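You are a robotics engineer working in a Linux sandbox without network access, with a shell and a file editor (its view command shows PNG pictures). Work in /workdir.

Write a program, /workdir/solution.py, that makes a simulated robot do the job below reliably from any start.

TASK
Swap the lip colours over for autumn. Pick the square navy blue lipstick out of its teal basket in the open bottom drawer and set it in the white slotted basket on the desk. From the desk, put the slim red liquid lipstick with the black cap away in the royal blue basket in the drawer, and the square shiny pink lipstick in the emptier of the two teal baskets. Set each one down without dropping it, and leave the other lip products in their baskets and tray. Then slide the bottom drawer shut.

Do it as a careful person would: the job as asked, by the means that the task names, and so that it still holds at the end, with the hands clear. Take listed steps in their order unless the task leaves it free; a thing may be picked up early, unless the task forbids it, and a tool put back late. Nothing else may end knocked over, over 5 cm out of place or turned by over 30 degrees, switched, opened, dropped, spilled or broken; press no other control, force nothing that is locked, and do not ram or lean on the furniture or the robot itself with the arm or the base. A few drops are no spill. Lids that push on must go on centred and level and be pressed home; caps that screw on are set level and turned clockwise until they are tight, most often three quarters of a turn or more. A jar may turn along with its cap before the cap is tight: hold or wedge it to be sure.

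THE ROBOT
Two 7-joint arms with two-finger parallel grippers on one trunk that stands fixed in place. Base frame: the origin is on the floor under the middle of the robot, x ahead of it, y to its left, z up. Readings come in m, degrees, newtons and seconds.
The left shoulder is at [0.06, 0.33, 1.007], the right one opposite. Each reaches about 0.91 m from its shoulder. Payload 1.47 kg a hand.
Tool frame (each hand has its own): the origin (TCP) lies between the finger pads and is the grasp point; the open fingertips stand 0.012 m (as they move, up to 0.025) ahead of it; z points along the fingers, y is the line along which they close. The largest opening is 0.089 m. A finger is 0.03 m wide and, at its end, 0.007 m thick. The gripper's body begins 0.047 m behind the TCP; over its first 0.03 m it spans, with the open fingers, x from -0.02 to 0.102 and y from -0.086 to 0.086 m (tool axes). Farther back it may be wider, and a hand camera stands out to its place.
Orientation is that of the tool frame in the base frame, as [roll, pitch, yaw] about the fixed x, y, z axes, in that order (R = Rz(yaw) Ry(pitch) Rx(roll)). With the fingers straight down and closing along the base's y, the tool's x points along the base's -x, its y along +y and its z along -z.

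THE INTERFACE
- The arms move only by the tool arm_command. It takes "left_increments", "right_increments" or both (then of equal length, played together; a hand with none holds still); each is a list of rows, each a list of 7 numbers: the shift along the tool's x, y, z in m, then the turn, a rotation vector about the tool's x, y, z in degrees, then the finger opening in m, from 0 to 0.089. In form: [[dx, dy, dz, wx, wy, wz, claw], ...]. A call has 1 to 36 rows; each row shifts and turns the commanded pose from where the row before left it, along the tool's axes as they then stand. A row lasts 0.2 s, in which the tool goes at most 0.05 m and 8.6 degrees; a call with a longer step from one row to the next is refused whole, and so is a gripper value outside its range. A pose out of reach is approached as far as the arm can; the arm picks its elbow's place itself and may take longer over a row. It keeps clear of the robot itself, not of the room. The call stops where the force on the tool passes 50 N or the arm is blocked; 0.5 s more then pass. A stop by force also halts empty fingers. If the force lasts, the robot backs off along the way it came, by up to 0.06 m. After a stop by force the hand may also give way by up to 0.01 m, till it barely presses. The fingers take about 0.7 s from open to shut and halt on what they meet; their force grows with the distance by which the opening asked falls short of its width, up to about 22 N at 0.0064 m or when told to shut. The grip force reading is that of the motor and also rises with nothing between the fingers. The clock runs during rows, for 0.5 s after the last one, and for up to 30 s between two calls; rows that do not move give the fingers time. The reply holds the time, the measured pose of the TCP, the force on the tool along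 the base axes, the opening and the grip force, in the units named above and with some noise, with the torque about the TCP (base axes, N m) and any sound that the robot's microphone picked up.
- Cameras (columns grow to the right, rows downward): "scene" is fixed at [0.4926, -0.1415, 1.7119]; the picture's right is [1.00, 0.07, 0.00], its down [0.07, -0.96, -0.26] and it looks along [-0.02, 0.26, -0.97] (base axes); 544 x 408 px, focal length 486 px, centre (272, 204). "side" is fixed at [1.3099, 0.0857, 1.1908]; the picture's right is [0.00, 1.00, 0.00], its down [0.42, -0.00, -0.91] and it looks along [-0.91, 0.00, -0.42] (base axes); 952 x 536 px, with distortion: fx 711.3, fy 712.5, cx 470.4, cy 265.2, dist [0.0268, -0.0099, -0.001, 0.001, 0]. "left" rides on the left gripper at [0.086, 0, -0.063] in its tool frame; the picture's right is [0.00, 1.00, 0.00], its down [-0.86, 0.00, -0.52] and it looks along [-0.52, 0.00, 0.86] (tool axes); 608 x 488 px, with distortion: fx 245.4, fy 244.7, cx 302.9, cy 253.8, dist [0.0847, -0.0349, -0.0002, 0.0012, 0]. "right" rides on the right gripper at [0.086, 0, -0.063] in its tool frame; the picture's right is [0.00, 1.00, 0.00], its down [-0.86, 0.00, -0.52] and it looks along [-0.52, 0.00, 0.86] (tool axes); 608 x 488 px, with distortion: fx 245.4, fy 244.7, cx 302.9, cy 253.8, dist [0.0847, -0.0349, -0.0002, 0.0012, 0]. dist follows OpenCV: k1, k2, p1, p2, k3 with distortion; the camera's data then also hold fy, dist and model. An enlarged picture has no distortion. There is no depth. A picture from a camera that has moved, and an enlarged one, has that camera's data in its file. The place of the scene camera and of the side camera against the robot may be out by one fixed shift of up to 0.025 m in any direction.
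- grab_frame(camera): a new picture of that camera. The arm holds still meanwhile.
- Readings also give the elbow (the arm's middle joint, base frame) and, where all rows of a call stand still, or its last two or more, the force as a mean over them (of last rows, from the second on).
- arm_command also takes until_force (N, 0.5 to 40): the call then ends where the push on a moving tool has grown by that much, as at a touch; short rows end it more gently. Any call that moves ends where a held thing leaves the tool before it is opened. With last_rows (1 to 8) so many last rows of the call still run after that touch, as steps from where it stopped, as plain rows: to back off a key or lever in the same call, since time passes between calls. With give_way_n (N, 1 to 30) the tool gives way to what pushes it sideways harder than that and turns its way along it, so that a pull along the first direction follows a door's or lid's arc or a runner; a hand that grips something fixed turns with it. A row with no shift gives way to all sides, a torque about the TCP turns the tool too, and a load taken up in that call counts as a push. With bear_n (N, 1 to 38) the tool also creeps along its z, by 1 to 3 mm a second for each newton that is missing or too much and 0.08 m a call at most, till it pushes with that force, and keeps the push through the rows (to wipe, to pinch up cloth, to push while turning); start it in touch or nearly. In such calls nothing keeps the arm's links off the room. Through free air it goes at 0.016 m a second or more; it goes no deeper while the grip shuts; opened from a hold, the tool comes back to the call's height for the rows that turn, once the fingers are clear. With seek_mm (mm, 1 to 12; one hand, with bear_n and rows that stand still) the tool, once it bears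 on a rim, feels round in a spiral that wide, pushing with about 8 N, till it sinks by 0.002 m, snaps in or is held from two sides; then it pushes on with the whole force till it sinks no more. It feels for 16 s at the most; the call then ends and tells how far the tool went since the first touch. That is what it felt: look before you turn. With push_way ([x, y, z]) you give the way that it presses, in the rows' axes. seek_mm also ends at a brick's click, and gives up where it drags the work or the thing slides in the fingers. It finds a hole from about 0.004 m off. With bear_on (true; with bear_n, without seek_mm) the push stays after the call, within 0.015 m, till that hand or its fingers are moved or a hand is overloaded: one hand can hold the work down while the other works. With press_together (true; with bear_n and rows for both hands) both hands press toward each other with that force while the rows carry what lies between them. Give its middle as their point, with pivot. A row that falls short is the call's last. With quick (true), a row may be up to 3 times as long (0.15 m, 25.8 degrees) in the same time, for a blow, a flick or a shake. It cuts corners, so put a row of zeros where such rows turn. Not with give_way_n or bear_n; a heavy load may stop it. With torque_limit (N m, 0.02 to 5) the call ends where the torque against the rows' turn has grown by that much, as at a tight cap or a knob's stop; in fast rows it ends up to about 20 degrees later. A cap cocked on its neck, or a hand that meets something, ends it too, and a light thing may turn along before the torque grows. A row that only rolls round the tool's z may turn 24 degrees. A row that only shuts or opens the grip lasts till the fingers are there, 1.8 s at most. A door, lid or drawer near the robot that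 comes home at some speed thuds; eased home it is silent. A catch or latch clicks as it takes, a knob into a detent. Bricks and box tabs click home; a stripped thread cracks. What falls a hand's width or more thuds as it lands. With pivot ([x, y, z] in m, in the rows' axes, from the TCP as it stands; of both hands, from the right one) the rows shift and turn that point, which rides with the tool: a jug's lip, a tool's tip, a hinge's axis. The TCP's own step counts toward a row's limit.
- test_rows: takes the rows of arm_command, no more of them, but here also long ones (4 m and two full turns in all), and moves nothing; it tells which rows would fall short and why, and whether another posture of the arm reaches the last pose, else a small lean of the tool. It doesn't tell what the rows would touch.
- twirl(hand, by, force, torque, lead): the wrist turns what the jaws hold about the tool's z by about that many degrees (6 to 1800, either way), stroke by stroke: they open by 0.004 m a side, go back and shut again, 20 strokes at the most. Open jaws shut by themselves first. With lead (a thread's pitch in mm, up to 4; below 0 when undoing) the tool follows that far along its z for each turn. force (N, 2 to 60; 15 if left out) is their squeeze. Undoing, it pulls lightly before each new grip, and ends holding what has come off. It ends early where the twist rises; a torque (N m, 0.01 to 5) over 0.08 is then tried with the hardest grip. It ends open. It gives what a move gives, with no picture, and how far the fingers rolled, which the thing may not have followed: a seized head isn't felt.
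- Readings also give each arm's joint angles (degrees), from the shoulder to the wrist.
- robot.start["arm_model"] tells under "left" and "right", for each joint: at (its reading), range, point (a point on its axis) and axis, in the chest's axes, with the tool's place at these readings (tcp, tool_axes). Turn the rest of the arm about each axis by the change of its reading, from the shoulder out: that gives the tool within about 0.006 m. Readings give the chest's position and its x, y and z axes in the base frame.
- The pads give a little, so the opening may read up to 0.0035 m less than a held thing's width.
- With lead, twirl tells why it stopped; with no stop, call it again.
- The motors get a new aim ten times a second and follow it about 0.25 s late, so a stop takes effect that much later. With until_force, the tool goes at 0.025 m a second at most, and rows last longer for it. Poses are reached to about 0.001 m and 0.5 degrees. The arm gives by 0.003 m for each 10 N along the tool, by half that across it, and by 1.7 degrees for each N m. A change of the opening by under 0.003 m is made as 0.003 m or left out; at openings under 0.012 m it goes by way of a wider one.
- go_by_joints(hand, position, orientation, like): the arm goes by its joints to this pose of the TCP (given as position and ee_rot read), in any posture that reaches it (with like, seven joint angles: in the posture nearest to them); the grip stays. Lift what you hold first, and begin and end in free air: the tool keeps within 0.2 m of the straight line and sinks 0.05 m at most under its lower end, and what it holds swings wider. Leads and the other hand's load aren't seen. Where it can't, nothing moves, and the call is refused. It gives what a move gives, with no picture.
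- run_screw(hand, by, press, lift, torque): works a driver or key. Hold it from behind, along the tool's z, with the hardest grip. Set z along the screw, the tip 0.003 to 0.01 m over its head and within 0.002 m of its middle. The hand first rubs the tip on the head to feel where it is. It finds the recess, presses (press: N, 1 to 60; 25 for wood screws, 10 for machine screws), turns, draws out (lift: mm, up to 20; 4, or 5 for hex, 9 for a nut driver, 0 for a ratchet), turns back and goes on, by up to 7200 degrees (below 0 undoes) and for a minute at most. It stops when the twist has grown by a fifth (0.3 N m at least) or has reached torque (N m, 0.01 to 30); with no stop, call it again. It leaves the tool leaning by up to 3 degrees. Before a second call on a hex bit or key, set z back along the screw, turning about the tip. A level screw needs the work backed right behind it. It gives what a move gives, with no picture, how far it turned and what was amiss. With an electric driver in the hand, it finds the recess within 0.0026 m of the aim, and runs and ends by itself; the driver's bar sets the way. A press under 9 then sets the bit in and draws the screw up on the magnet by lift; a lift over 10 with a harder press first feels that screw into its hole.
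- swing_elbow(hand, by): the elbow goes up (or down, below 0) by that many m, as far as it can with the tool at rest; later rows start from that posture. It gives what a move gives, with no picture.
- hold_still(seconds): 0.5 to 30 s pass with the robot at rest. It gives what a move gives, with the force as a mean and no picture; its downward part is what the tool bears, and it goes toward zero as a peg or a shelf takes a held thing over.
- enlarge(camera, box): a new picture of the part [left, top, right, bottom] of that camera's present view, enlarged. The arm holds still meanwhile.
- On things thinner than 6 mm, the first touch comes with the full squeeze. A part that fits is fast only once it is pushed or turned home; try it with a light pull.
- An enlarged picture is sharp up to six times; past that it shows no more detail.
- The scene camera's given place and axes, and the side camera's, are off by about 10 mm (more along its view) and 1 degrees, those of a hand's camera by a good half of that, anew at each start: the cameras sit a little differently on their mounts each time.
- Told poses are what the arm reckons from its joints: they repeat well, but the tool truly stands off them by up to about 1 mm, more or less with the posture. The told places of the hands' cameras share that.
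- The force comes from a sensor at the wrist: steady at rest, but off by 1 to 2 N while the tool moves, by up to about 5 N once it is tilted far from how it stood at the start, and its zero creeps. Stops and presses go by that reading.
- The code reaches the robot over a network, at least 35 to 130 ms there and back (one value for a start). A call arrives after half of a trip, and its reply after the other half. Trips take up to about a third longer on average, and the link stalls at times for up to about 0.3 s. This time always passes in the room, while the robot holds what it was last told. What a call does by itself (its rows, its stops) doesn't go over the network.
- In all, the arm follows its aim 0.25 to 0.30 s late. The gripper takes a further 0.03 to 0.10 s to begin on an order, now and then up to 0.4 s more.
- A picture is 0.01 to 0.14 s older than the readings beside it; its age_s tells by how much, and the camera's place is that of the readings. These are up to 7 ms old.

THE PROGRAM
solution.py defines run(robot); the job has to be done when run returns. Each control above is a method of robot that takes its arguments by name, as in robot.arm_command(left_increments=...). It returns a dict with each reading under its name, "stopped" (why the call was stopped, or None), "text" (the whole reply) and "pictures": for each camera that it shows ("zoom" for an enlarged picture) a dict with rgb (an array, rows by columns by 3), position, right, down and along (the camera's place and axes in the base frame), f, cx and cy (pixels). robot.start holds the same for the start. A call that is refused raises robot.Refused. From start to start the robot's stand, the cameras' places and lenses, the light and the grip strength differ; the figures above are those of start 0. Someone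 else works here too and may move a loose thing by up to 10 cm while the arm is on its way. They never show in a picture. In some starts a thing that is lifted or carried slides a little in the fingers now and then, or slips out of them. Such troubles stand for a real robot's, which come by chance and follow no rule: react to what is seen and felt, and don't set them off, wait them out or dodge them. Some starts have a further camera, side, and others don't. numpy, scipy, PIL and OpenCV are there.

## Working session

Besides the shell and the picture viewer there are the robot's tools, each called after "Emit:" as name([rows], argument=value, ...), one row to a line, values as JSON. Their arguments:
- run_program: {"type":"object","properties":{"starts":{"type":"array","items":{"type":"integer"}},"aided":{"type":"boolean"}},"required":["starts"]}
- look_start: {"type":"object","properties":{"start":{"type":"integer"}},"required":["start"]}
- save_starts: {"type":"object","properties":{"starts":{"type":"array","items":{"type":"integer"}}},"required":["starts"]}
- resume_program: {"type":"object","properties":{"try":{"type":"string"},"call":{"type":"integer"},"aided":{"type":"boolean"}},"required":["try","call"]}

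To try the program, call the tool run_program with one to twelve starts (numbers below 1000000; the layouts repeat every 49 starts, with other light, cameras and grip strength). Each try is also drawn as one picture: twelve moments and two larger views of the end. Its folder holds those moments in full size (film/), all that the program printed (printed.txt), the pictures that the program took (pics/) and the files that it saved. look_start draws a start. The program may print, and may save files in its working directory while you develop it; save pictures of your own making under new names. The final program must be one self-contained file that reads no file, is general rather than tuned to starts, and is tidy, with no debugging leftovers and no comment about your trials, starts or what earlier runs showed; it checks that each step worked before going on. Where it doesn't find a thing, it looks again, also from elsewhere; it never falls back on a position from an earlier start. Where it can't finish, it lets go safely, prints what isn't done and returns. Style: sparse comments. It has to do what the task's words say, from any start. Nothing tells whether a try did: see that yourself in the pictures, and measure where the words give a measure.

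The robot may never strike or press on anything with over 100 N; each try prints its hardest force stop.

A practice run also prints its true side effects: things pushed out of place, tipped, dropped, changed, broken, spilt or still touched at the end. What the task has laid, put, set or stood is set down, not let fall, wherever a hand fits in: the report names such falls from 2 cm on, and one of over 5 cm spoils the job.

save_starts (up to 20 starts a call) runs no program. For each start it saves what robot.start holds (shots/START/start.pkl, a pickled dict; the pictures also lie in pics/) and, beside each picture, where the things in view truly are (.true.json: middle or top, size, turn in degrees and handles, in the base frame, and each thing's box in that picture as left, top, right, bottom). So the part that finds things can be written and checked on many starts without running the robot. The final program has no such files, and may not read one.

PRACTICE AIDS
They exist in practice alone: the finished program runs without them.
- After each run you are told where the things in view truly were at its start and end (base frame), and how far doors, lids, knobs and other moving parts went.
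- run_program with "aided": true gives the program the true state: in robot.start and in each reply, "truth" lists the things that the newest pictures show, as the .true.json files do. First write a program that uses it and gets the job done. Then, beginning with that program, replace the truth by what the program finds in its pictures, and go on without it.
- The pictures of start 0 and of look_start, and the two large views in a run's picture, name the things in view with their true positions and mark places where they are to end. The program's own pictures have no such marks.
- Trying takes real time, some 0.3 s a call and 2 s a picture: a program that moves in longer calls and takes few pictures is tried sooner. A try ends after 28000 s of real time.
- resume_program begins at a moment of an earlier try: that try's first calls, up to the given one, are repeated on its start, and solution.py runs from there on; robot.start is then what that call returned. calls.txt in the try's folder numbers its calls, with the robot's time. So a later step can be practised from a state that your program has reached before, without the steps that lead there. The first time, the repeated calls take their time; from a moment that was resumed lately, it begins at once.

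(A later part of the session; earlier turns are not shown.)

Emit:
run_program(starts=[63020,630591,2,26,6,44,31,13,27,4], aided=true)

```text
start 63020: the program ran to its end; ended at 203 s after 74 calls; force stops 0; side effects: none; picture: runs/019_start63020/film.png
truly, at the start (base frame, m): navy-cased mocha lipstick middle [0.609, -0.098, 0.74], turned 163.0 degrees; white basket top [0.82, 0.2, 0.722], turned -90.0 degrees; red liquid lipstick middle [0.61, 0.156, 0.728], turned 180.0 degrees; blue basket top [0.643, -0.247, 0.73], turned 179.0 degrees; pink-cased rose lipstick middle [0.68, 0.16, 0.735], turned 180.0 degrees; nudes basket top [0.632, -0.083, 0.73], turned -179.0 degrees; lip drawer middle [0.7, -0.183, 0.747], slid to 0.32 (shut 0.0, open 0.32); beige concealer middle [0.61, -0.398, 0.928], turned 180.0 degrees; beige concealer cap middle [0.61, -0.419, 0.928], turned 180.0 degrees; nude lip liner middle [0.598, -0.415, 0.828], turned 180.0 degrees; teal-cased black mascara middle [0.625, -0.401, 0.832], turned 180.0 degrees; copper lip gloss cap middle [0.617, -0.258, 0.738], turned 177.0 degrees; copper lip gloss middle [0.618, -0.237, 0.738], turned 177.0 degrees; blue basket middle [0.643, -0.247, 0.756], turned 179.0 degrees; plum liquid lipstick cap middle [0.638, -0.259, 0.738], turned 177.0 degrees; plum liquid lipstick middle [0.639, -0.237, 0.738], turned 177.0 degrees
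truly, at the end (base frame, m): navy-cased mocha lipstick middle [0.802, 0.2, 0.732], turned -90.0 degrees; white basket top [0.82, 0.2, 0.722], turned -90.0 degrees; red liquid lipstick middle [0.648, -0.553, 0.747], turned 177.0 degrees; pink-cased rose lipstick middle [0.625, -0.411, 0.745], turned -179.0 degrees; nudes basket top [0.632, -0.403, 0.73], turned -179.0 degrees; lip drawer middle [0.7, -0.503, 0.747], slid to -0.0 (shut 0.0, open 0.32); beige concealer middle [0.61, -0.398, 0.928], turned 180.0 degrees; beige concealer cap middle [0.61, -0.419, 0.928], turned 180.0 degrees; hand mirror middle [0.7, -0.47, 1.026], turned -172.0 degrees; nude lip liner middle [0.598, -0.415, 0.828], turned 180.0 degrees
truly, parts that move: lip drawer slides from 0 (shut) to 320 (open) mm: 320 at the start, -0 to 320 on the way, -0 at the end; clear-capped taupe lipstick sleeve turns from 0 (shut) to 540 (open) degrees: 0 at the start, 0 to 0 on the way, 0 at the end; green eyeshadow palette lid turns from 0 (shut) to 125 (open) degrees: -0 at the start, -0 to -0 on the way, -0 at the end

start 630591: the program ran to its end; ended at 208 s after 74 calls; force stops 0; side effects: none; picture: runs/019_start630591/film.png
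truly, at the start (base frame, m): navy-cased mocha lipstick middle [0.609, -0.098, 0.74], turned 163.0 degrees; white basket top [0.82, 0.2, 0.722], turned -90.0 degrees; red liquid lipstick middle [0.61, 0.156, 0.728], turned 180.0 degrees; blue basket top [0.643, -0.247, 0.73], turned 179.0 degrees; pink-cased rose lipstick middle [0.68, 0.16, 0.735], turned 180.0 degrees; nudes basket top [0.632, -0.083, 0.73], turned -179.0 degrees; lip drawer middle [0.7, -0.183, 0.747], slid to 0.32 (shut 0.0, open 0.32); beige concealer middle [0.61, -0.398, 0.928], turned 180.0 degrees; beige concealer cap middle [0.61, -0.419, 0.928], turned 180.0 degrees; nude lip liner middle [0.598, -0.415, 0.828], turned 180.0 degrees; teal-cased black mascara middle [0.625, -0.401, 0.832], turned 180.0 degrees; bronzer compact lid middle [0.685, -0.38, 0.93], turned to -0.0 degrees (shut 0.0, open 125.0); copper lip gloss cap middle [0.617, -0.258, 0.738], turned 177.0 degrees; copper lip gloss middle [0.618, -0.237, 0.738], turned 177.0 degrees; blue basket middle [0.643, -0.247, 0.756], turned 179.0 degrees; plum liquid lipstick cap middle [0.638, -0.259, 0.738], turned 177.0 degrees
truly, at the end (base frame, m): navy-cased mocha lipstick middle [0.804, 0.201, 0.732], turned -89.0 degrees; white basket top [0.822, 0.199, 0.722], turned -90.0 degrees; red liquid lipstick middle [0.648, -0.551, 0.748], turned 177.0 degrees; pink-cased rose lipstick middle [0.633, -0.402, 0.745], turned -179.0 degrees; lip drawer middle [0.7, -0.503, 0.747], slid to -0.0 (shut 0.0, open 0.32); beige concealer middle [0.61, -0.398, 0.928], turned 180.0 degrees; beige concealer cap middle [0.61, -0.419, 0.928], turned 180.0 degrees; hand mirror middle [0.7, -0.47, 1.026], turned -172.0 degrees; nude lip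 liner middle [0.598, -0.415, 0.828], turned 180.0 degrees
truly, parts that move: lip drawer slides from 0 (shut) to 320 (open) mm: 320 at the start, -0 to 320 on the way, -0 at the end; bronzer compact lid turns from 0 (shut) to 125 (open) degrees: -0 at the start, -0 to -0 on the way, -0 at the end; clear-capped taupe lipstick sleeve turns from 0 (shut) to 540 (open) degrees: 0 at the start, 0 to 0 on the way, 0 at the end; green eyeshadow palette lid turns from 0 (shut) to 125 (open) degrees: -0 at the start, -0 to -0 on the way, -0 at the end

start 2: the program ran to its end; ended at 205 s after 74 calls; force stops 0; side effects: none; picture: runs/019_start2/film.png
truly, at the start (base frame, m): navy-cased mocha lipstick middle [0.609, -0.098, 0.74], turned 163.0 degrees; white basket top [0.82, 0.2, 0.722], turned -90.0 degrees; red liquid lipstick middle [0.61, 0.156, 0.728], turned 180.0 degrees; blue basket top [0.643, -0.247, 0.73], turned 179.0 degrees; pink-cased rose lipstick middle [0.68, 0.16, 0.735], turned 180.0 degrees; nudes basket top [0.632, -0.083, 0.73], turned -179.0 degrees; lip drawer middle [0.7, -0.183, 0.747], slid to 0.32 (shut 0.0, open 0.32); beige concealer middle [0.61, -0.398, 0.928], turned 180.0 degrees; bronzer compact lid middle [0.685, -0.38, 0.93], turned to -0.0 degrees (shut 0.0, open 125.0); nude lip liner middle [0.598, -0.415, 0.828], turned 180.0 degrees; navy-cased mocha lipstick cap middle [0.599, -0.13, 0.74], turned 163.0 degrees; teal-cased black mascara middle [0.625, -0.401, 0.832], turned 180.0 degrees; copper lip gloss middle [0.618, -0.237, 0.738], turned 177.0 degrees; blue basket middle [0.643, -0.247, 0.756], turned 179.0 degrees; copper lip gloss cap middle [0.617, -0.258, 0.738], turned 177.0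 degrees; red liquid lipstick cap middle [0.61, 0.136, 0.728], turned 180.0 degrees
truly, at the end (base frame, m): navy-cased mocha lipstick middle [0.803, 0.199, 0.732], turned -89.0 degrees; white basket top [0.82, 0.2, 0.722], turned -90.0 degrees; red liquid lipstick middle [0.648, -0.553, 0.748], turned 176.0 degrees; pink-cased rose lipstick middle [0.632, -0.401, 0.745], turned -179.0 degrees; lip drawer middle [0.7, -0.503, 0.747], slid to -0.0 (shut 0.0, open 0.32); beige concealer middle [0.61, -0.398, 0.928], turned 180.0 degrees; hand mirror middle [0.7, -0.47, 1.026], turned -172.0 degrees; nude lip liner middle [0.598, -0.415, 0.828], turned 180.0 degrees
truly, parts that move: lip drawer slides from 0 (shut) to 320 (open) mm: 320 at the start, -0 to 320 on the way, -0 at the end; bronzer compact lid turns from 0 (shut) to 125 (open) degrees: -0 at the start, -0 to -0 on the way, -0 at the end; clear-capped taupe lipstick sleeve turns from 0 (shut) to 540 (open) degrees: 0 at the start, 0 to 0 on the way, 0 at the end; green eyeshadow palette lid turns from 0 (shut) to 125 (open) degrees: -0 at the start, -0 to -0 on the way, -0 at the end

start 26: the program ran to its end; ended at 213 s after 74 calls; force stops 0; side effects: none; picture: runs/019_start26/film.png
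truly, at the start (base frame, m): navy-cased mocha lipstick middle [0.609, -0.098, 0.74], turned 163.0 degrees; white basket top [0.82, 0.2, 0.722], turned -90.0 degrees; red liquid lipstick middle [0.61, 0.156, 0.728], turned 180.0 degrees; blue basket top [0.643, -0.247, 0.73], turned 179.0 degrees; pink-cased rose lipstick middle [0.68, 0.16, 0.735], turned 180.0 degrees; nudes basket top [0.632, -0.083, 0.73], turned -179.0 degrees; lip drawer middle [0.7, -0.183, 0.747], slid to 0.32 (shut 0.0, open 0.32); beige concealer middle [0.61, -0.398, 0.928], turned 180.0 degrees; bronzer compact lid middle [0.685, -0.38, 0.93], turned to -0.0 degrees (shut 0.0, open 125.0); red liquid lipstick cap middle [0.61, 0.136, 0.728], turned 180.0 degrees; pink-cased rose lipstick cap middle [0.68, 0.16, 0.767], turned 180.0 degrees; hand mirror middle [0.7, -0.47, 1.026], turned -172.0 degrees; navy-cased mocha lipstick cap middle [0.599, -0.13, 0.74], turned 163.0 degrees; copper lip gloss middle [0.618, -0.237, 0.738], turned 177.0 degrees; copper lip gloss cap middle [0.617, -0.258, 0.738], turned 177.0 degrees; blue basket middle [0.643, -0.247, 0.756], turned 179.0 degrees
truly, at the end (base frame, m): navy-cased mocha lipstick middle [0.803, 0.2, 0.732], turned -90.0 degrees; white basket top [0.82, 0.2, 0.722], turned -90.0 degrees; red liquid lipstick middle [0.647, -0.552, 0.746], turned 176.0 degrees; pink-cased rose lipstick middle [0.624, -0.403, 0.745], turned -179.0 degrees; lip drawer middle [0.7, -0.503, 0.747], slid to -0.0 (shut 0.0, open 0.32); beige concealer middle [0.61, -0.398, 0.928], turned 180.0 degrees; hand mirror middle [0.7, -0.47, 1.026], turned -172.0 degrees
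truly, parts that move: lip drawer slides from 0 (shut) to 320 (open) mm: 320 at the start, -0 to 320 on the way, -0 at the end; bronzer compact lid turns from 0 (shut) to 125 (open) degrees: -0 at the start, -0 to -0 on the way, -0 at the end; clear-capped taupe lipstick sleeve turns from 0 (shut) to 540 (open) degrees: 0 at the start, 0 to 0 on the way, 0 at the end; green eyeshadow palette lid turns from 0 (shut) to 125 (open) degrees: -0 at the start, -0 to -0 on the way, -0 at the end

start 6: the program ran to its end; ended at 206 s after 75 calls; force stops 0; side effects: none; picture: runs/019_start6/film.png
truly, at the start (base frame, m): navy-cased mocha lipstick middle [0.609, -0.098, 0.74], turned 163.0 degrees; white basket top [0.82, 0.2, 0.722], turned -90.0 degrees; red liquid lipstick middle [0.61, 0.156, 0.728], turned 180.0 degrees; blue basket top [0.643, -0.247, 0.73], turned 179.0 degrees; pink-cased rose lipstick middle [0.68, 0.16, 0.735], turned 180.0 degrees; nudes basket top [0.632, -0.083, 0.73], turned -179.0 degrees; lip drawer middle [0.7, -0.183, 0.747], slid to 0.32 (shut 0.0, open 0.32); red liquid lipstick cap middle [0.61, 0.136, 0.728], turned 180.0 degrees; pink-cased rose lipstick cap middle [0.68, 0.16, 0.767], turned 180.0 degrees; bronzer compact middle [0.685, -0.38, 0.924], turned 180.0 degrees; navy-cased mocha lipstick cap middle [0.599, -0.13, 0.74], turned 163.0 degrees; copper lip gloss middle [0.618, -0.237, 0.738], turned 177.0 degrees; bronze-cased brown lipstick cap middle [0.631, -0.023, 0.739], turned 91.0 degrees; nudes basket middle [0.632, -0.083, 0.756], turned -179.0 degrees; blue basket middle [0.643, -0.247, 0.756], turned 179.0 degrees; slim gold-cased sand lipstick cap middle [0.624, -0.041, 0.737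], turned 88.0 degrees
truly, at the end (base frame, m): navy-cased mocha lipstick middle [0.804, 0.199, 0.732], turned -90.0 degrees; white basket top [0.82, 0.2, 0.722], turned -90.0 degrees; red liquid lipstick middle [0.628, -0.554, 0.754], turned 167.0 degrees; pink-cased rose lipstick middle [0.624, -0.411, 0.745], turned -179.0 degrees; nudes basket top [0.632, -0.403, 0.73], turned -179.0 degrees; lip drawer middle [0.7, -0.503, 0.747], slid to -0.0 (shut 0.0, open 0.32); hand mirror middle [0.7, -0.47, 1.026], turned -172.0 degrees
truly, parts that move: lip drawer slides from 0 (shut) to 320 (open) mm: 320 at the start, -0 to 320 on the way, -0 at the end; clear-capped taupe lipstick sleeve turns from 0 (shut) to 540 (open) degrees: 0 at the start, 0 to 0 on the way, 0 at the end; green eyeshadow palette lid turns from 0 (shut) to 125 (open) degrees: -0 at the start, -0 to -0 on the way, -0 at the end

start 44: the program ran to its end; ended at 329 s after 131 calls; force stops 0; side effects: none; picture: runs/019_start44/film.png
truly, at the start (base frame, m): navy-cased mocha lipstick middle [0.459, -0.148, 0.74], turned 163.0 degrees; white basket top [0.67, 0.15, 0.722], turned -90.0 degrees; red liquid lipstick middle [0.46, 0.106, 0.728], turned 180.0 degrees; blue basket top [0.493, -0.297, 0.73], turned 179.0 degrees; pink-cased rose lipstick middle [0.53, 0.11, 0.735], turned 180.0 degrees; nudes basket top [0.482, -0.132, 0.73], turned -179.0 degrees; lip drawer middle [0.55, -0.233, 0.747], slid to 0.32 (shut 0.0, open 0.32); pink-cased rose lipstick cap middle [0.53, 0.11, 0.767], turned 180.0 degrees; beige concealer middle [0.46, -0.448, 0.928], turned 180.0 degrees; white basket middle [0.67, 0.15, 0.748], turned -90.0 degrees; bronzer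 compact lid middle [0.535, -0.43, 0.93], turned to -0.0 degrees (shut 0.0, open 125.0); bronzer compact middle [0.535, -0.43, 0.924], turned 180.0 degrees; red liquid lipstick cap middle [0.46, 0.086, 0.728], turned 180.0 degrees; hand mirror middle [0.55, -0.52, 1.026], turned -172.0 degrees; teal-cased black mascara middle [0.475, -0.451, 0.832], turned 180.0 degrees; blush compact middle [0.625, -0.43, 0.924], turned 180.0 degrees
truly, at the end (base frame, m): navy-cased mocha lipstick middle [0.654, 0.153, 0.732], turned -75.0 degrees; white basket top [0.67, 0.15, 0.722], turned -90.0 degrees; red liquid lipstick middle [0.493, -0.601, 0.738], turned 176.0 degrees; pink-cased rose lipstick middle [0.585, -0.491, 0.745], turned 86.0 degrees; lip drawer middle [0.55, -0.553, 0.747], slid to -0.0 (shut 0.0, open 0.32); beige concealer middle [0.46, -0.448, 0.928], turned 180.0 degrees; hand mirror middle [0.55, -0.52, 1.026], turned -172.0 degrees; bronzer compact lid middle [0.535, -0.43, 0.93], turned to -0.0 degrees (shut 0.0, open 125.0); bronzer compact middle [0.535, -0.43, 0.924], turned 180.0 degrees; face drawer middle [0.55, -0.553, 0.939], slid to 0.0 (shut 0.0, open 0.32); comb middle [0.55, -0.67, 1.022], turned 174.0 degrees; blush compact middle [0.625, -0.43, 0.924], turned 180.0 degrees; eye drawer middle [0.55, -0.553, 0.843], slid to 0.0 (shut 0.0, open 0.32); green eyeshadow palette middle [0.585, -0.43, 0.828], turned 180.0 degrees; nudes basket middle [0.481, -0.453, 0.756], turned -179.0 degrees; slim gold-cased sand lipstick cap middle [0.474, -0.412, 0.737], turned 88.0 degrees
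truly, parts that move: lip drawer slides from 0 (shut) to 320 (open) mm: 320 at the start, -0 to 320 on the way, -0 at the end; bronzer compact lid turns from 0 (shut) to 125 (open) degrees: -0 at the start, -0 to -0 on the way, -0 at the end; face drawer slides from 0 (shut) to 320 (open) mm: 0 at the start, 0 to 0 on the way, 0 at the end; eye drawer slides from 0 (shut) to 320 (open) mm: 0 at the start, 0 to 0 on the way, 0 at the end; clear-capped taupe lipstick sleeve turns from 0 (shut) to 540 (open) degrees: 0 at the start, 0 to 0 on the way, 0 at the end

start 31: the program ran to its end; ended at 216 s after 84 calls; force stops 0; side effects: none; picture: runs/019_start31/film.png
truly, at the start (base frame, m): navy-cased mocha lipstick middle [0.459, -0.148, 0.74], turned 163.0 degrees; white basket top [0.67, 0.15, 0.722], turned -90.0 degrees; red liquid lipstick middle [0.46, 0.106, 0.728], turned 180.0 degrees; blue basket top [0.493, -0.297, 0.73], turned 179.0 degrees; pink-cased rose lipstick middle [0.53, 0.11, 0.735], turned 180.0 degrees; nudes basket top [0.482, -0.132, 0.73], turned -179.0 degrees; lip drawer middle [0.55, -0.233, 0.747], slid to 0.32 (shut 0.0, open 0.32); pink-cased rose lipstick cap middle [0.53, 0.11, 0.767], turned 180.0 degrees; beige concealer middle [0.46, -0.448, 0.928], turned 180.0 degrees; white basket middle [0.67, 0.15, 0.748], turned -90.0 degrees; bronzer compact lid middle [0.535, -0.43, 0.93], turned to -0.0 degrees (shut 0.0, open 125.0); bronzer compact middle [0.535, -0.43, 0.924], turned 180.0 degrees; hand mirror middle [0.55, -0.52, 1.026], turned -172.0 degrees; red liquid lipstick cap middle [0.46, 0.086, 0.728], turned 180.0 degrees; teal-cased black mascara middle [0.475, -0.451, 0.832],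 turned 180.0 degrees; blush compact lid middle [0.625, -0.43, 0.93], turned to -0.0 degrees (shut 0.0, open 125.0)
truly, at the end (base frame, m): navy-cased mocha lipstick middle [0.655, 0.154, 0.732], turned -75.0 degrees; white basket top [0.67, 0.15, 0.722], turned -90.0 degrees; red liquid lipstick middle [0.494, -0.602, 0.738], turned 176.0 degrees; pink-cased rose lipstick middle [0.483, -0.461, 0.745], turned -179.0 degrees; lip drawer middle [0.55, -0.553, 0.747], slid to -0.0 (shut 0.0, open 0.32); beige concealer middle [0.46, -0.448, 0.928], turned 180.0 degrees; hand mirror middle [0.55, -0.52, 1.026], turned -172.0 degrees; bronzer compact lid middle [0.535, -0.43, 0.93], turned to -0.0 degrees (shut 0.0, open 125.0); face drawer middle [0.55, -0.553, 0.939], slid to 0.0 (shut 0.0, open 0.32); comb middle [0.55, -0.67, 1.022], turned 174.0 degrees; blush compact lid middle [0.625, -0.43, 0.93], turned to -0.0 degrees (shut 0.0, open 125.0); pink-cased rose lipstick cap middle [0.483, -0.461, 0.777], turned -179.0 degrees; eye drawer middle [0.55, -0.553, 0.843], slid to 0.0 (shut 0.0, open 0.32); green eyeshadow palette lid middle [0.585, -0.43, 0.834], turned to -0.0 degrees (shut 0.0, open 125.0); nudes basket middle [0.482, -0.453, 0.756], turned -179.0 degrees; slim gold-cased sand lipstick cap middle [0.474, -0.412, 0.737], turned 88.0 degrees
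truly, parts that move: lip drawer slides from 0 (shut) to 320 (open) mm: 320 at the start, -0 to 320 on the way, -0 at the end; bronzer compact lid turns from 0 (shut) to 125 (open) degrees: -0 at the start, -0 to -0 on the way, -0 at the end; blush compact lid turns from 0 (shut) to 125 (open) degrees: -0 at the start, -0 to -0 on the way, -0 at the end; face drawer slides from 0 (shut) to 320 (open) mm: 0 at the start, 0 to 0 on the way, 0 at the end; eye drawer slides from 0 (shut) to 320 (open) mm: 0 at the start, 0 to 0 on the way, 0 at the end; green eyeshadow palette lid turns from 0 (shut) to 125 (open) degrees: -0 at the start, -0 to -0 on the way, -0 at the end; clear-capped taupe lipstick sleeve turns from 0 (shut) to 540 (open) degrees: 0 at the start, 0 to 0 on the way, 0 at the end

start 13: the program ran to its end; ended at 207 s after 75 calls; force stops 0; side effects: none; picture: runs/019_start13/film.png
truly, at the start (base frame, m): navy-cased mocha lipstick middle [0.459, -0.098, 0.74], turned 163.0 degrees; white basket top [0.67, 0.2, 0.722], turned -90.0 degrees; red liquid lipstick middle [0.46, 0.156, 0.728], turned 180.0 degrees; blue basket top [0.493, -0.247, 0.73], turned 179.0 degrees; pink-cased rose lipstick middle [0.53, 0.16, 0.735], turned 180.0 degrees; nudes basket top [0.482, -0.082, 0.73], turned -179.0 degrees; lip drawer middle [0.55, -0.183, 0.747], slid to 0.32 (shut 0.0, open 0.32); beige concealer middle [0.46, -0.398, 0.928], turned 180.0 degrees; bronzer compact lid middle [0.535, -0.38, 0.93], turned to -0.0 degrees (shut 0.0, open 125.0); bronzer compact middle [0.535, -0.38, 0.924], turned 180.0 degrees; teal-cased black mascara middle [0.475, -0.401, 0.832], turned 180.0 degrees; blue basket middle [0.493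, -0.247, 0.756], turned 179.0 degrees; navy-cased mocha lipstick cap middle [0.449, -0.13, 0.74], turned 163.0 degrees; blush compact lid middle [0.625, -0.38, 0.93], turned to -0.0 degrees (shut 0.0, open 125.0); blush compact middle [0.625, -0.38, 0.924], turned 180.0 degrees; copper lip gloss middle [0.468, -0.237, 0.738], turned 177.0 degrees
truly, at the end (base frame, m): navy-cased mocha lipstick middle [0.672, 0.212, 0.732], turned -75.0 degrees; white basket top [0.67, 0.2, 0.722], turned -90.0 degrees; red liquid lipstick middle [0.486, -0.549, 0.754], turned 171.0 degrees; pink-cased rose lipstick middle [0.473, -0.402, 0.745], turned -179.0 degrees; lip drawer middle [0.55, -0.503, 0.747], slid to -0.0 (shut 0.0, open 0.32); hand mirror middle [0.55, -0.47, 1.026], turned -172.0 degrees; beige concealer middle [0.46, -0.398, 0.928], turned 180.0 degrees; face drawer middle [0.55, -0.503, 0.939], slid to 0.0 (shut 0.0, open 0.32); comb middle [0.55, -0.62, 1.022], turned 174.0 degrees; pink-cased rose lipstick cap middle [0.473, -0.402, 0.777], turned -179.0 degrees; eye drawer middle [0.55, -0.503, 0.843], slid to 0.0 (shut 0.0, open 0.32); nudes basket middle [0.482, -0.403, 0.756], turned -179.0 degrees; slim gold-cased sand lipstick cap middle [0.474, -0.361, 0.737], turned 88.0 degrees; bronze-cased brown lipstick cap middle [0.481, -0.343, 0.739], turned 91.0 degrees
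truly, parts that move: lip drawer slides from 0 (shut) to 320 (open) mm: 320 at the start, -0 to 320 on the way, -0 at the end; bronzer compact lid turns from 0 (shut) to 125 (open) degrees: -0 at the start, -0 to -0 on the way, -0 at the end; blush compact lid turns from 0 (shut) to 125 (open) degrees: -0 at the start, -0 to -0 on the way, -0 at the end; face drawer slides from 0 (shut) to 320 (open) mm: 0 at the start, 0 to 0 on the way, 0 at the end; clear-capped taupe lipstick sleeve turns from 0 (shut) to 540 (open) degrees: 0 at the start, 0 to 0 on the way, 0 at the end; green eyeshadow palette lid turns from 0 (shut) to 125 (open) degrees: -0 at the start, -0 to -0 on the way, -0 at the end; eye drawer slides from 0 (shut) to 320 (open) mm: 0 at the start, 0 to 0 on the way, 0 at the end

start 27: the program ran to its end; ended at 201 s after 76 calls; force stops 0; side effects: none; picture: runs/019_start27/film.png
truly, at the start (base frame, m): navy-cased mocha lipstick middle [0.509, -0.098, 0.74], turned 163.0 degrees; white basket top [0.72, 0.2, 0.722], turned -90.0 degrees; red liquid lipstick middle [0.51, 0.156, 0.728], turned 180.0 degrees; blue basket top [0.543, -0.247, 0.73], turned 179.0 degrees; pink-cased rose lipstick middle [0.58, 0.16, 0.735], turned 180.0 degrees; nudes basket top [0.532, -0.083, 0.73], turned -179.0 degrees; lip drawer middle [0.6, -0.183, 0.747], slid to 0.32 (shut 0.0, open 0.32); bronzer compact lid middle [0.585, -0.38, 0.93], turned to -0.0 degrees (shut 0.0, open 125.0); bronzer compact middle [0.585, -0.38, 0.924], turned 180.0 degrees; pink-cased rose lipstick cap middle [0.58, 0.16, 0.767], turned 180.0 degrees; hand mirror middle [0.6, -0.47, 1.026], turned -172.0 degrees; teal-cased black mascara middle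 [0.525, -0.401, 0.832], turned 180.0 degrees; navy-cased mocha lipstick cap middle [0.499, -0.13, 0.74], turned 163.0 degrees; red liquid lipstick cap middle [0.51, 0.136, 0.728], turned 180.0 degrees; blue basket middle [0.543, -0.247, 0.756], turned 179.0 degrees; copper lip gloss middle [0.518, -0.237, 0.738], turned 177.0 degrees
truly, at the end (base frame, m): navy-cased mocha lipstick middle [0.705, 0.202, 0.732], turned -89.0 degrees; white basket top [0.72, 0.2, 0.722], turned -90.0 degrees; red liquid lipstick middle [0.55, -0.55, 0.747], turned 174.0 degrees; pink-cased rose lipstick middle [0.533, -0.411, 0.745], turned -179.0 degrees; lip drawer middle [0.6, -0.503, 0.747], slid to -0.0 (shut 0.0, open 0.32); hand mirror middle [0.6, -0.47, 1.026], turned -172.0 degrees; bronzer compact lid middle [0.585, -0.38, 0.93], turned to -0.0 degrees (shut 0.0, open 125.0); face drawer middle [0.6, -0.503, 0.939], slid to 0.0 (shut 0.0, open 0.32); comb middle [0.6, -0.62, 1.022], turned 174.0 degrees; pink-cased rose lipstick cap middle [0.533, -0.411, 0.777], turned -179.0 degrees; eye drawer middle [0.6, -0.503, 0.843], slid to 0.0 (shut 0.0, open 0.32); blush compact lid middle [0.675, -0.38, 0.93], turned to -0.0 degrees (shut 0.0, open 125.0)
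truly, parts that move: lip drawer slides from 0 (shut) to 320 (open) mm: 320 at the start, -0 to 320 on the way, -0 at the end; bronzer compact lid turns from 0 (shut) to 125 (open) degrees: -0 at the start, -0 to -0 on the way, -0 at the end; blush compact lid turns from 0 (shut) to 125 (open) degrees: -0 at the start, -0 to -0 on the way, -0 at the end; face drawer slides from 0 (shut) to 320 (open) mm: 0 at the start, 0 to 0 on the way, 0 at the end; eye drawer slides from 0 (shut) to 320 (open) mm: 0 at the start, 0 to 0 on the way, 0 at the end; clear-capped taupe lipstick sleeve turns from 0 (shut) to 540 (open) degrees: 0 at the start, 0 to 0 on the way, 0 at the end; green eyeshadow palette lid turns from 0 (shut) to 125 (open) degrees: -0 at the start, -0 to -0 on the way, -0 at the end

start 4: the program ran to its end; ended at 194 s after 74 calls; force stops 0; side effects: none; picture: runs/019_start4/film.png
truly, at the start (base frame, m): navy-cased mocha lipstick middle [0.509, 0.002, 0.74], turned 163.0 degrees; white basket top [0.72, 0.3, 0.722], turned -90.0 degrees; red liquid lipstick middle [0.51, 0.256, 0.728], turned 180.0 degrees; blue basket top [0.543, -0.147, 0.73], turned 179.0 degrees; pink-cased rose lipstick middle [0.58, 0.26, 0.735], turned 180.0 degrees; nudes basket top [0.532, 0.017, 0.73], turned -179.0 degrees; lip drawer middle [0.6, -0.083, 0.747], slid to 0.32 (shut 0.0, open 0.32); bronzer compact lid middle [0.585, -0.28, 0.93], turned to -0.0 degrees (shut 0.0, open 125.0); hand mirror middle [0.6, -0.37, 1.026], turned -172.0 degrees; teal-cased black mascara middle [0.525, -0.301, 0.832], turned 180.0 degrees; blush compact lid middle [0.675, -0.28, 0.93], turned to -0.0 degrees (shut 0.0, open 125.0); blush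 compact middle [0.675, -0.28, 0.924], turned 180.0 degrees; teal-cased black mascara cap middle [0.525, -0.326, 0.832], turned 180.0 degrees; blue basket middle [0.543, -0.147, 0.756], turned 179.0 degrees; green eyeshadow palette lid middle [0.635, -0.28, 0.834], turned to -0.0 degrees (shut 0.0, open 125.0); copper lip gloss cap middle [0.517, -0.158, 0.738], turned 177.0 degrees
truly, at the end (base frame, m): navy-cased mocha lipstick middle [0.704, 0.302, 0.732], turned -75.0 degrees; white basket top [0.721, 0.3, 0.722], turned -90.0 degrees; red liquid lipstick middle [0.529, -0.45, 0.738], turned -100.0 degrees; pink-cased rose lipstick middle [0.532, -0.312, 0.745], turned -179.0 degrees; nudes basket top [0.532, -0.304, 0.73], turned -179.0 degrees; lip drawer middle [0.6, -0.403, 0.747], slid to -0.0 (shut 0.0, open 0.32); hand mirror middle [0.6, -0.37, 1.026], turned -172.0 degrees; contour palette lid middle [0.532, -0.51, 0.93], turned to -0.0 degrees (shut 0.0, open 125.0); contour palette middle [0.532, -0.51, 0.924], turned 180.0 degrees; comb middle [0.6, -0.52, 1.022], turned 174.0 degrees; face drawer middle [0.6, -0.403, 0.939], slid to 0.0 (shut 0.0, open 0.32); violet-cased blue mascara middle [0.499, -0.474, 0.833], turned -179.0 degrees; bronzer compact lid middle [0.585, -0.28, 0.93], turned to -0.0 degrees (shut 0.0, open 125.0); teal-cased black mascara cap middle [0.525, -0.326, 0.832], turned 180.0 degrees; green liquid eyeshadow middle [0.525, -0.478, 0.832], turned 177.0 degrees; gold liquid eyeshadow middle [0.555, -0.457, 0.832], turned -176.0 degrees
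truly, parts that move: lip drawer slides from 0 (shut) to 320 (open) mm: 320 at the start, -0 to 320 on the way, -0 at the end; bronzer compact lid turns from 0 (shut) to 125 (open) degrees: -0 at the start, -0 to -0 on the way, -0 at the end; blush compact lid turns from 0 (shut) to 125 (open) degrees: -0 at the start, -0 to -0 on the way, -0 at the end; green eyeshadow palette lid turns from 0 (shut) to 125 (open) degrees: -0 at the start, -0 to -0 on the way, -0 at the end; face drawer slides from 0 (shut) to 320 (open) mm: 0 at the start, 0 to 0 on the way, 0 at the end; contour palette lid turns from 0 (shut) to 125 (open) degrees: -0 at the start, -0 to -0 on the way, -0 at the end; clear-capped taupe lipstick sleeve turns from 0 (shut) to 540 (open) degrees: 0 at the start, 0 to 0 on the way, 0 at the end
```

```bash
cd /workdir && cut -c1-260 runs/019_start44/notes.txt | grep -v "TRUE \(lip\|white\)" ; echo ======; cut -c1-200 runs/019_start4/notes.txt | sed -n '/grip .* open 0.039/,/confirm U/p'
```

```text
[0 p0 t0]    TRUE navy-cased mocha lipstick (459 -148 740) 163.0 90 
[0 p0 t0]    TRUE red liquid lipstick (460 106 728) 180.0 90 
[0 p0 t0]    TRUE pink-cased rose lipstick (530 110 735) 180.0 0 
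[1 p0 t2]    TRUE blue basket (493 -297 756) 179.0 0 
[2 p0 t5] by joints [ -17.2  -45.1   -1.5  127.3   -1.1   98.  -108.3]
[4 p0 t10] by joints [ -17.3  -45.2   -1.5  127.5   -0.9   97.7 -108.4]
[5 p0 t14]    TRUE nudes basket (482 -132 756) -179.0 0 
[12 p4 t22] calibrated left desk 0.7216 drawer (552 -37 793) -0.1 travel 0.318 ['(483 -132 785)', '(614 -136 785)', '(494 -295 785)'] cast [ 0.03 -0.06]
[12 p4 t22] recognise navy lipstick 237 ['L(454.9 -165.2 741.6) h72 q0.75', 'L(454.9 -165.2 741.6) h72 q0.75', 'L(454.8 -165.2 741.6) h72 q0.75', 'L(454.8 -165.2 741.6) h72 q0.75']
[16 p6 t30] recognise red liquid lipstick 8 ['L(460.8 89.9 729.1) h90 q0.71', 'L(460.8 89.8 729.1) h90 q0.71', 'L(461 129.6 729.1) h-90 q0.73', 'L(461 129.6 729.1) h-90 q0.73']
[16 p6 t30] recognise pink lipstick 42 ['U(531.4 111 754.1) h-4 q0.73', 'U(531.4 111 754.1) h-4 q0.73', 'U(531.4 111 754.1) h-4 q0.73', 'U(531.4 111 754.1) h86 q0.72']
[16 p6 t30] white (671 151 777)
[16 p6 t30] grip left cost 12.0 p (467 -137 763) lean [-13. -17.] yaw -107 ext 0.531 open 0.030 hold (21 0 31)
[18 p7 t39] confirm L(454.9 -165.2 741.6) h72 q0.75 -> L(455.2 -164.9 741.6) h73 q0.84
[20 p8 t43] confirm L(455.2 -164.9 741.6) h73 q0.84 -> L(454.3 -163.7 741.6) h73 q0.82
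[21 p8 t48]    stopped: stopped in row 18 (left hand): FELT
[21 p8 t48] touched (1.5 0.2 3) [-1.   0.6  1. ]
[23 p8 t50] gripped 0.0203 22.6 [-1.3  0.9  2.5]
[24 p8 t53]    TRUE navy-cased mocha lipstick (463 -144 840) 163.0 90 
[24 p8 t53] set down left cost 1.4 p (643 152 753) lean [19.  5.] yaw 15 ext 0.469 open 0.030 hold (20 0 28)
[25 p8 t59]    TRUE navy-cased mocha lipstick (648 152 838) -75.0 90 
[26 p9 t59] basket white 1.0 (-0.4 -0.3 0)
[27 p9 t63]    TRUE navy-cased mocha lipstick (646 151 750) -75.0 90 
[28 p9 t67]    stopped: stopped in row 15 (left hand): FELT
[28 p9 t67]    TRUE navy-cased mocha lipstick (654 153 732) -75.0 90 
[28 p9 t67] touched (0.5 0.9 -0.8) [ 0.3 -0.3  0.7]
[32 p10 t72] confirm L(671.3 158.4 735.3) h-165 q0.75 -> L(670.8 158.7 733.6) h-164 q0.74
[32 p10 t72] basket white 1.0 (-0.1 -0.2 0)
[32 p10 t72] grip right cost 6.1 p (461 120 750) lean [ -0. -20.] yaw 90 ext 0.595 open 0.039 hold (-21 -0 30)
[34 p10 t91] by joints [ -17.4  -45.4   -1.5  127.6   -0.8   97.6 -108.8]
[42 p14 t102] calibrated right desk 0.7202 drawer (550 -38 792) -0.2 travel 0.3168 ['(613 -136 784)', '(482 -133 784)', '(492 -295 784)'] cast [ 0.06 -0.02]
[44 p15 t106] confirm L(460.8 89.9 729.1) h90 q0.71 -> L(459.5 93 729.1) h90 q0.96
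[46 p16 t111] confirm L(459.5 93 729.1) h90 q0.96 -> L(459.4 94.5 729.1) h90 q0.87
[47 p16 t116]    stopped: stopped in row 17 (right hand): FELT
[47 p16 t116] touched (-0.2 -0.2 2.4) [-0.2  0.   1.2]
[49 p16 t118] gripped 0.0151 22.6 [-0.2  0.3  0.3]
[50 p16 t121]    TRUE red liquid lipstick (459 112 840) 180.0 90 
[50 p16 t121] set down right cost 0.0 p (495 -265 777) lean [ -0. -20.] yaw 89 ext 0.386 open 0.025 hold (-21 -0 29)
[51 p16 t126]    TRUE red liquid lipstick (497 -276 839) 179.0 90 
[52 p17 t126] basket blue 0.62 (-0.4 2.1 0)
[53 p17 t129]    TRUE red liquid lipstick (486 -240 919) 117.0 99 
[55 p18 t133]    TRUE red liquid lipstick (475 -277 917) -155.0 96 
[56 p19 t133] basket anew blue (-1.3 1.6 0)
[57 p19 t135]    TRUE red liquid lipstick (494 -276 842) 179.0 79 
[58 p19 t139]    TRUE red liquid lipstick (494 -275 777) 179.0 79 
[59 p19 t142]    stopped: stopped in row 14 (right hand): FELT
[59 p19 t142]    TRUE red liquid lipstick (494 -282 760) 179.0 79 
[59 p19 t142] touched (-0.1 0.1 -2.5) [-0.1 -0.1  1. ]
[61 p19 t144]    TRUE red liquid lipstick (497 -282 751) -180.0 91 
[62 p19 t147]    TRUE red liquid lipstick (493 -281 738) 176.0 90 
[63 p20 t147] confirm L(494.2 -294.4 759.5) h89 q0.71 -> L(492.5 -296.5 739.1) h88 q0.77
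[63 p20 t147] basket blue 0.68 (-0.1 1.7 0)
[67 p22 t154] basket anew blue (0.4 -0.3 0)
[67 p22 t154] grip right cost 0.2 p (531 111 767) lean [0. 0.] yaw 86 ext 0.570 open 0.044 hold (0 0 12)
[69 p23 t158] confirm U(531.4 111 754.1) h-4 q0.73 -> U(530 110.6 754.1) h-0 q0.82
[71 p24 t163] confirm U(530 110.6 754.1) h-0 q0.82 -> U(529.6 111.6 754.1) h-1 q0.93
[73 p24 t168]    TRUE pink-cased rose lipstick (530 110 735) -180.0 0 
[73 p24 t168] gripped 0.02 22.8 [-0.5  0.6  2.8]
[74 p24 t171]    TRUE pink-cased rose lipstick (530 109 828) -180.0 0 
[74 p24 t171] set down right cost 0.5 p (483 -131 777) lean [0. 0.] yaw 91 ext 0.392 open 0.030 hold (-1 0 13)
[75 p24 t175]    TRUE pink-cased rose lipstick (483 -133 828) -179.0 0 
[76 p25 t175] basket teal 0.67 (-1 -1.5 0)
[77 p25 t177]    TRUE pink-cased rose lipstick (482 -134 923) 135.0 1 
[79 p26 t181]    TRUE pink-cased rose lipstick (464 -142 910) -135.0 10 
[80 p27 t181] basket anew teal (128.7 -5 0)
[80 p27 t181] set down right cost 10.8 p (613 -137 777) lean [0. 0.] yaw -3 ext 0.510 open 0.030 hold (-1 0 13)
[81 p27 t188]    TRUE pink-cased rose lipstick (612 -136 829) 87.0 1 
[81 p27 t188]    TRUE gloss basket (613 -137 756) 177.0 0 
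[82 p28 t188] basket teal 0.57 (1.9 1.3 0)
[83 p28 t190]    TRUE pink-cased rose lipstick (611 -137 922) 129.0 0 
[85 p29 t194]    TRUE pink-cased rose lipstick (592 -146 911) -140.0 10 
[86 p30 t194] basket anew teal (0.4 0.7 0)
[87 p30 t199]    TRUE pink-cased rose lipstick (611 -137 829) 87.0 0 
[88 p30 t202]    stopped: stopped in row 7 (right hand): FELT
[88 p30 t202]    TRUE pink-cased rose lipstick (611 -137 780) 87.0 0 
[88 p30 t202] touched (-0.1 -0.2 -35.1) [-0.2  0.6  0.6]
[88 p30 t202] trouble the hand met something on its way down with the pink lipstick
[89 p30 t204]    TRUE pink-cased rose lipstick (611 -137 830) 87.0 0 
[89 p30 t204] set down right cost 0.0 p (553 83 767) lean [0. 0.] yaw -0 ext 0.567 open 0.030 hold (-1 0 13)
[90 p30 t207]    TRUE pink-cased rose lipstick (552 84 828) 90.0 1 
[91 p30 t211]    TRUE pink-cased rose lipstick (552 84 755) 90.0 1 
[92 p30 t215]    stopped: stopped in row 17 (right hand): FELT
[92 p30 t215]    TRUE pink-cased rose lipstick (552 84 735) 90.0 0 
[92 p30 t215] touched (0.6 -0.8 -0.3) [0.3 0.4 0.6]
[96 p31 t220] confirm U(552.5 84.2 754.4) h-90 q0.73 -> U(553.3 84.5 754.4) h-91 q0.91
[96 p31 t220] grip right cost 12.0 p (553 85 767) lean [0. 0.] yaw -1 ext 0.568 open 0.044 hold (0 0 12)
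[98 p32 t241] confirm U(553.3 84.5 754.4) h-91 q0.91 -> U(553.2 84.5 754.4) h-90 q0.91
[100 p33 t245] confirm U(553.2 84.5 754.4) h-90 q0.91 -> U(553.2 84.6 754.4) h-91 q0.91
[102 p33 t251] gripped 0.02 22.8 [-0.2  0.1  0.5]
[103 p33 t253]    TRUE pink-cased rose lipstick (552 84 829) 90.0 0 
[103 p33 t253] set down right cost 11.0 p (586 -171 777) lean [-0.  0.] yaw -3 ext 0.475 open 0.030 hold (0 0 13)
[104 p33 t258]    TRUE pink-cased rose lipstick (585 -171 829) 88.0 0 
[105 p34 t258] basket teal 0.71 (0.4 0.3 0)
[106 p34 t260]    TRUE pink-cased rose lipstick (611 -137 923) 129.0 0 
[108 p35 t264]    TRUE pink-cased rose lipstick (592 -144 910) -141.0 10 
[109 p36 t264] basket anew teal (0.2 0.2 0)
[110 p36 t269]    TRUE pink-cased rose lipstick (585 -171 829) 88.0 0 
[111 p36 t273]    TRUE pink-cased rose lipstick (584 -170 763) 87.0 0 
[112 p36 t274]    stopped: stopped in row 5 (right hand): FELT
[112 p36 t274] touched (-0.2 0.1 -16.2) [ 0.5 -0.1  1.3]
[114 p36 t277]    TRUE pink-cased rose lipstick (585 -171 745) 86.0 0 
[116 p37 t279] confirm U(586.6 -170.9 780.4) h-93 q0.91 -> U(586 -170.3 764.1) h-93 q0.75
[116 p37 t279] basket teal 0.74 (0.1 0.1 0)
[120 p39 t285] basket anew teal (-0.2 0.1 0)
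[120 p39 t285] push right cost 1.9 p (467 -24 771) lean [ -0. -42.] yaw 90 ext 0.558 open 0.000
[123 p39 t297]    TRUE red liquid lipstick (493 -290 738) 176.0 90 
[123 p39 t297]    TRUE pink-cased rose lipstick (585 -180 745) 86.0 0 
[123 p39 t297]    TRUE nudes basket (482 -143 756) -179.0 0 
[123 p39 t297] drawer (0.6 -8.6 0.1) [1.5 8.2 0.2]
[124 p39 t308]    TRUE red liquid lipstick (493 -563 738) 176.0 90 
[124 p39 t308]    TRUE pink-cased rose lipstick (585 -453 745) 86.0 0 
[124 p39 t308]    TRUE nudes basket (481 -416 756) -179.0 0 
[125 p39 t310]    TRUE red liquid lipstick (493 -589 738) 176.0 90 
[125 p39 t310]    TRUE pink-cased rose lipstick (585 -479 745) 86.0 0 
[125 p39 t310]    TRUE nudes basket (481 -441 756) -179.0 0 
[126 p39 t318]    TRUE red liquid lipstick (493 -601 738) 176.0 90 
[126 p39 t318]    TRUE pink-cased rose lipstick (585 -491 745) 86.0 0 
[126 p39 t318]    TRUE nudes basket (481 -453 756) -179.0 0 
[127 p39 t320]    stopped: stopped in row 6 (right hand): FELT
[127 p39 t320] drawer (-1.4 -319.1 1.1) [-0.4  0.8  0.3] 0.3180000000000001
[131 p39 t329] by joints [ -17.2  -45.5   -1.5  127.7   -1.1   97.5 -108.2]
[131 p39 t329] end; cpu 51
======
[32 p10 t70] grip left cost 5.1 p (507 259 749) lean [ 7. -0.] yaw 90 ext 0.348 open 0.039 hold (-22 0 21)
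[34 p11 t80] confirm L(509.7 237.3 728) h90 q0.70 -> L(510.1 238.8 728) h90 q0.94
[36 p12 t85] confirm L(510.1 238.8 728) h90 q0.94 -> L(509.9 242.4 728) h90 q0.86
[37 p12 t89]    stopped: stopped in row 17 (left hand): FELT
[37 p12 t89] touched (0.6 0.3 1.5) [ 0.9 -0.1 -0.1]
[39 p12 t92] gripped 0.0157 27.7 [ 1.1 -0.1  2. ]
[40 p12 t94]    TRUE red liquid lipstick (507 255 839) 180.0 90 
[40 p12 t94] set down left cost 2.3 p (525 -123 776) lean [ 8. -0.] yaw 89 ext 0.550 open 0.025 hold (-22 0 20)
[41 p12 t100]    TRUE red liquid lipstick (526 -130 838) 179.0 90 
[42 p13 t100] basket blue 1.0 (-0.2 0 0)
[43 p13 t103]    TRUE red liquid lipstick (526 -128 775) 179.0 90 
[44 p13 t107]    stopped: stopped in row 18 (left hand): FELT
[44 p13 t107]    TRUE red liquid lipstick (529 -129 753) 179.0 90 
[44 p13 t107] touched (0.1 0.9 1.9) [0.4 0.4 0.4]
[46 p13 t110]    TRUE red liquid lipstick (529 -130 738) -122.0 90 
[48 p14 t112] confirm L(529.1 -145.9 754.4) h89 q0.70 -> L(528.4 -143.4 739) h86 q0.91
[48 p14 t112] basket blue 1.0 (-0.6 0.2 0)
[48 p14 t112] grip left cost 0.2 p (580 259 766) lean [0. 0.] yaw -3 ext 0.449 open 0.044 hold (0 0 12)
[50 p15 t117] confirm U(580.3 259.5 753) h87 q0.73 -> U(580.8 259.6 753) h90 q0.94
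```

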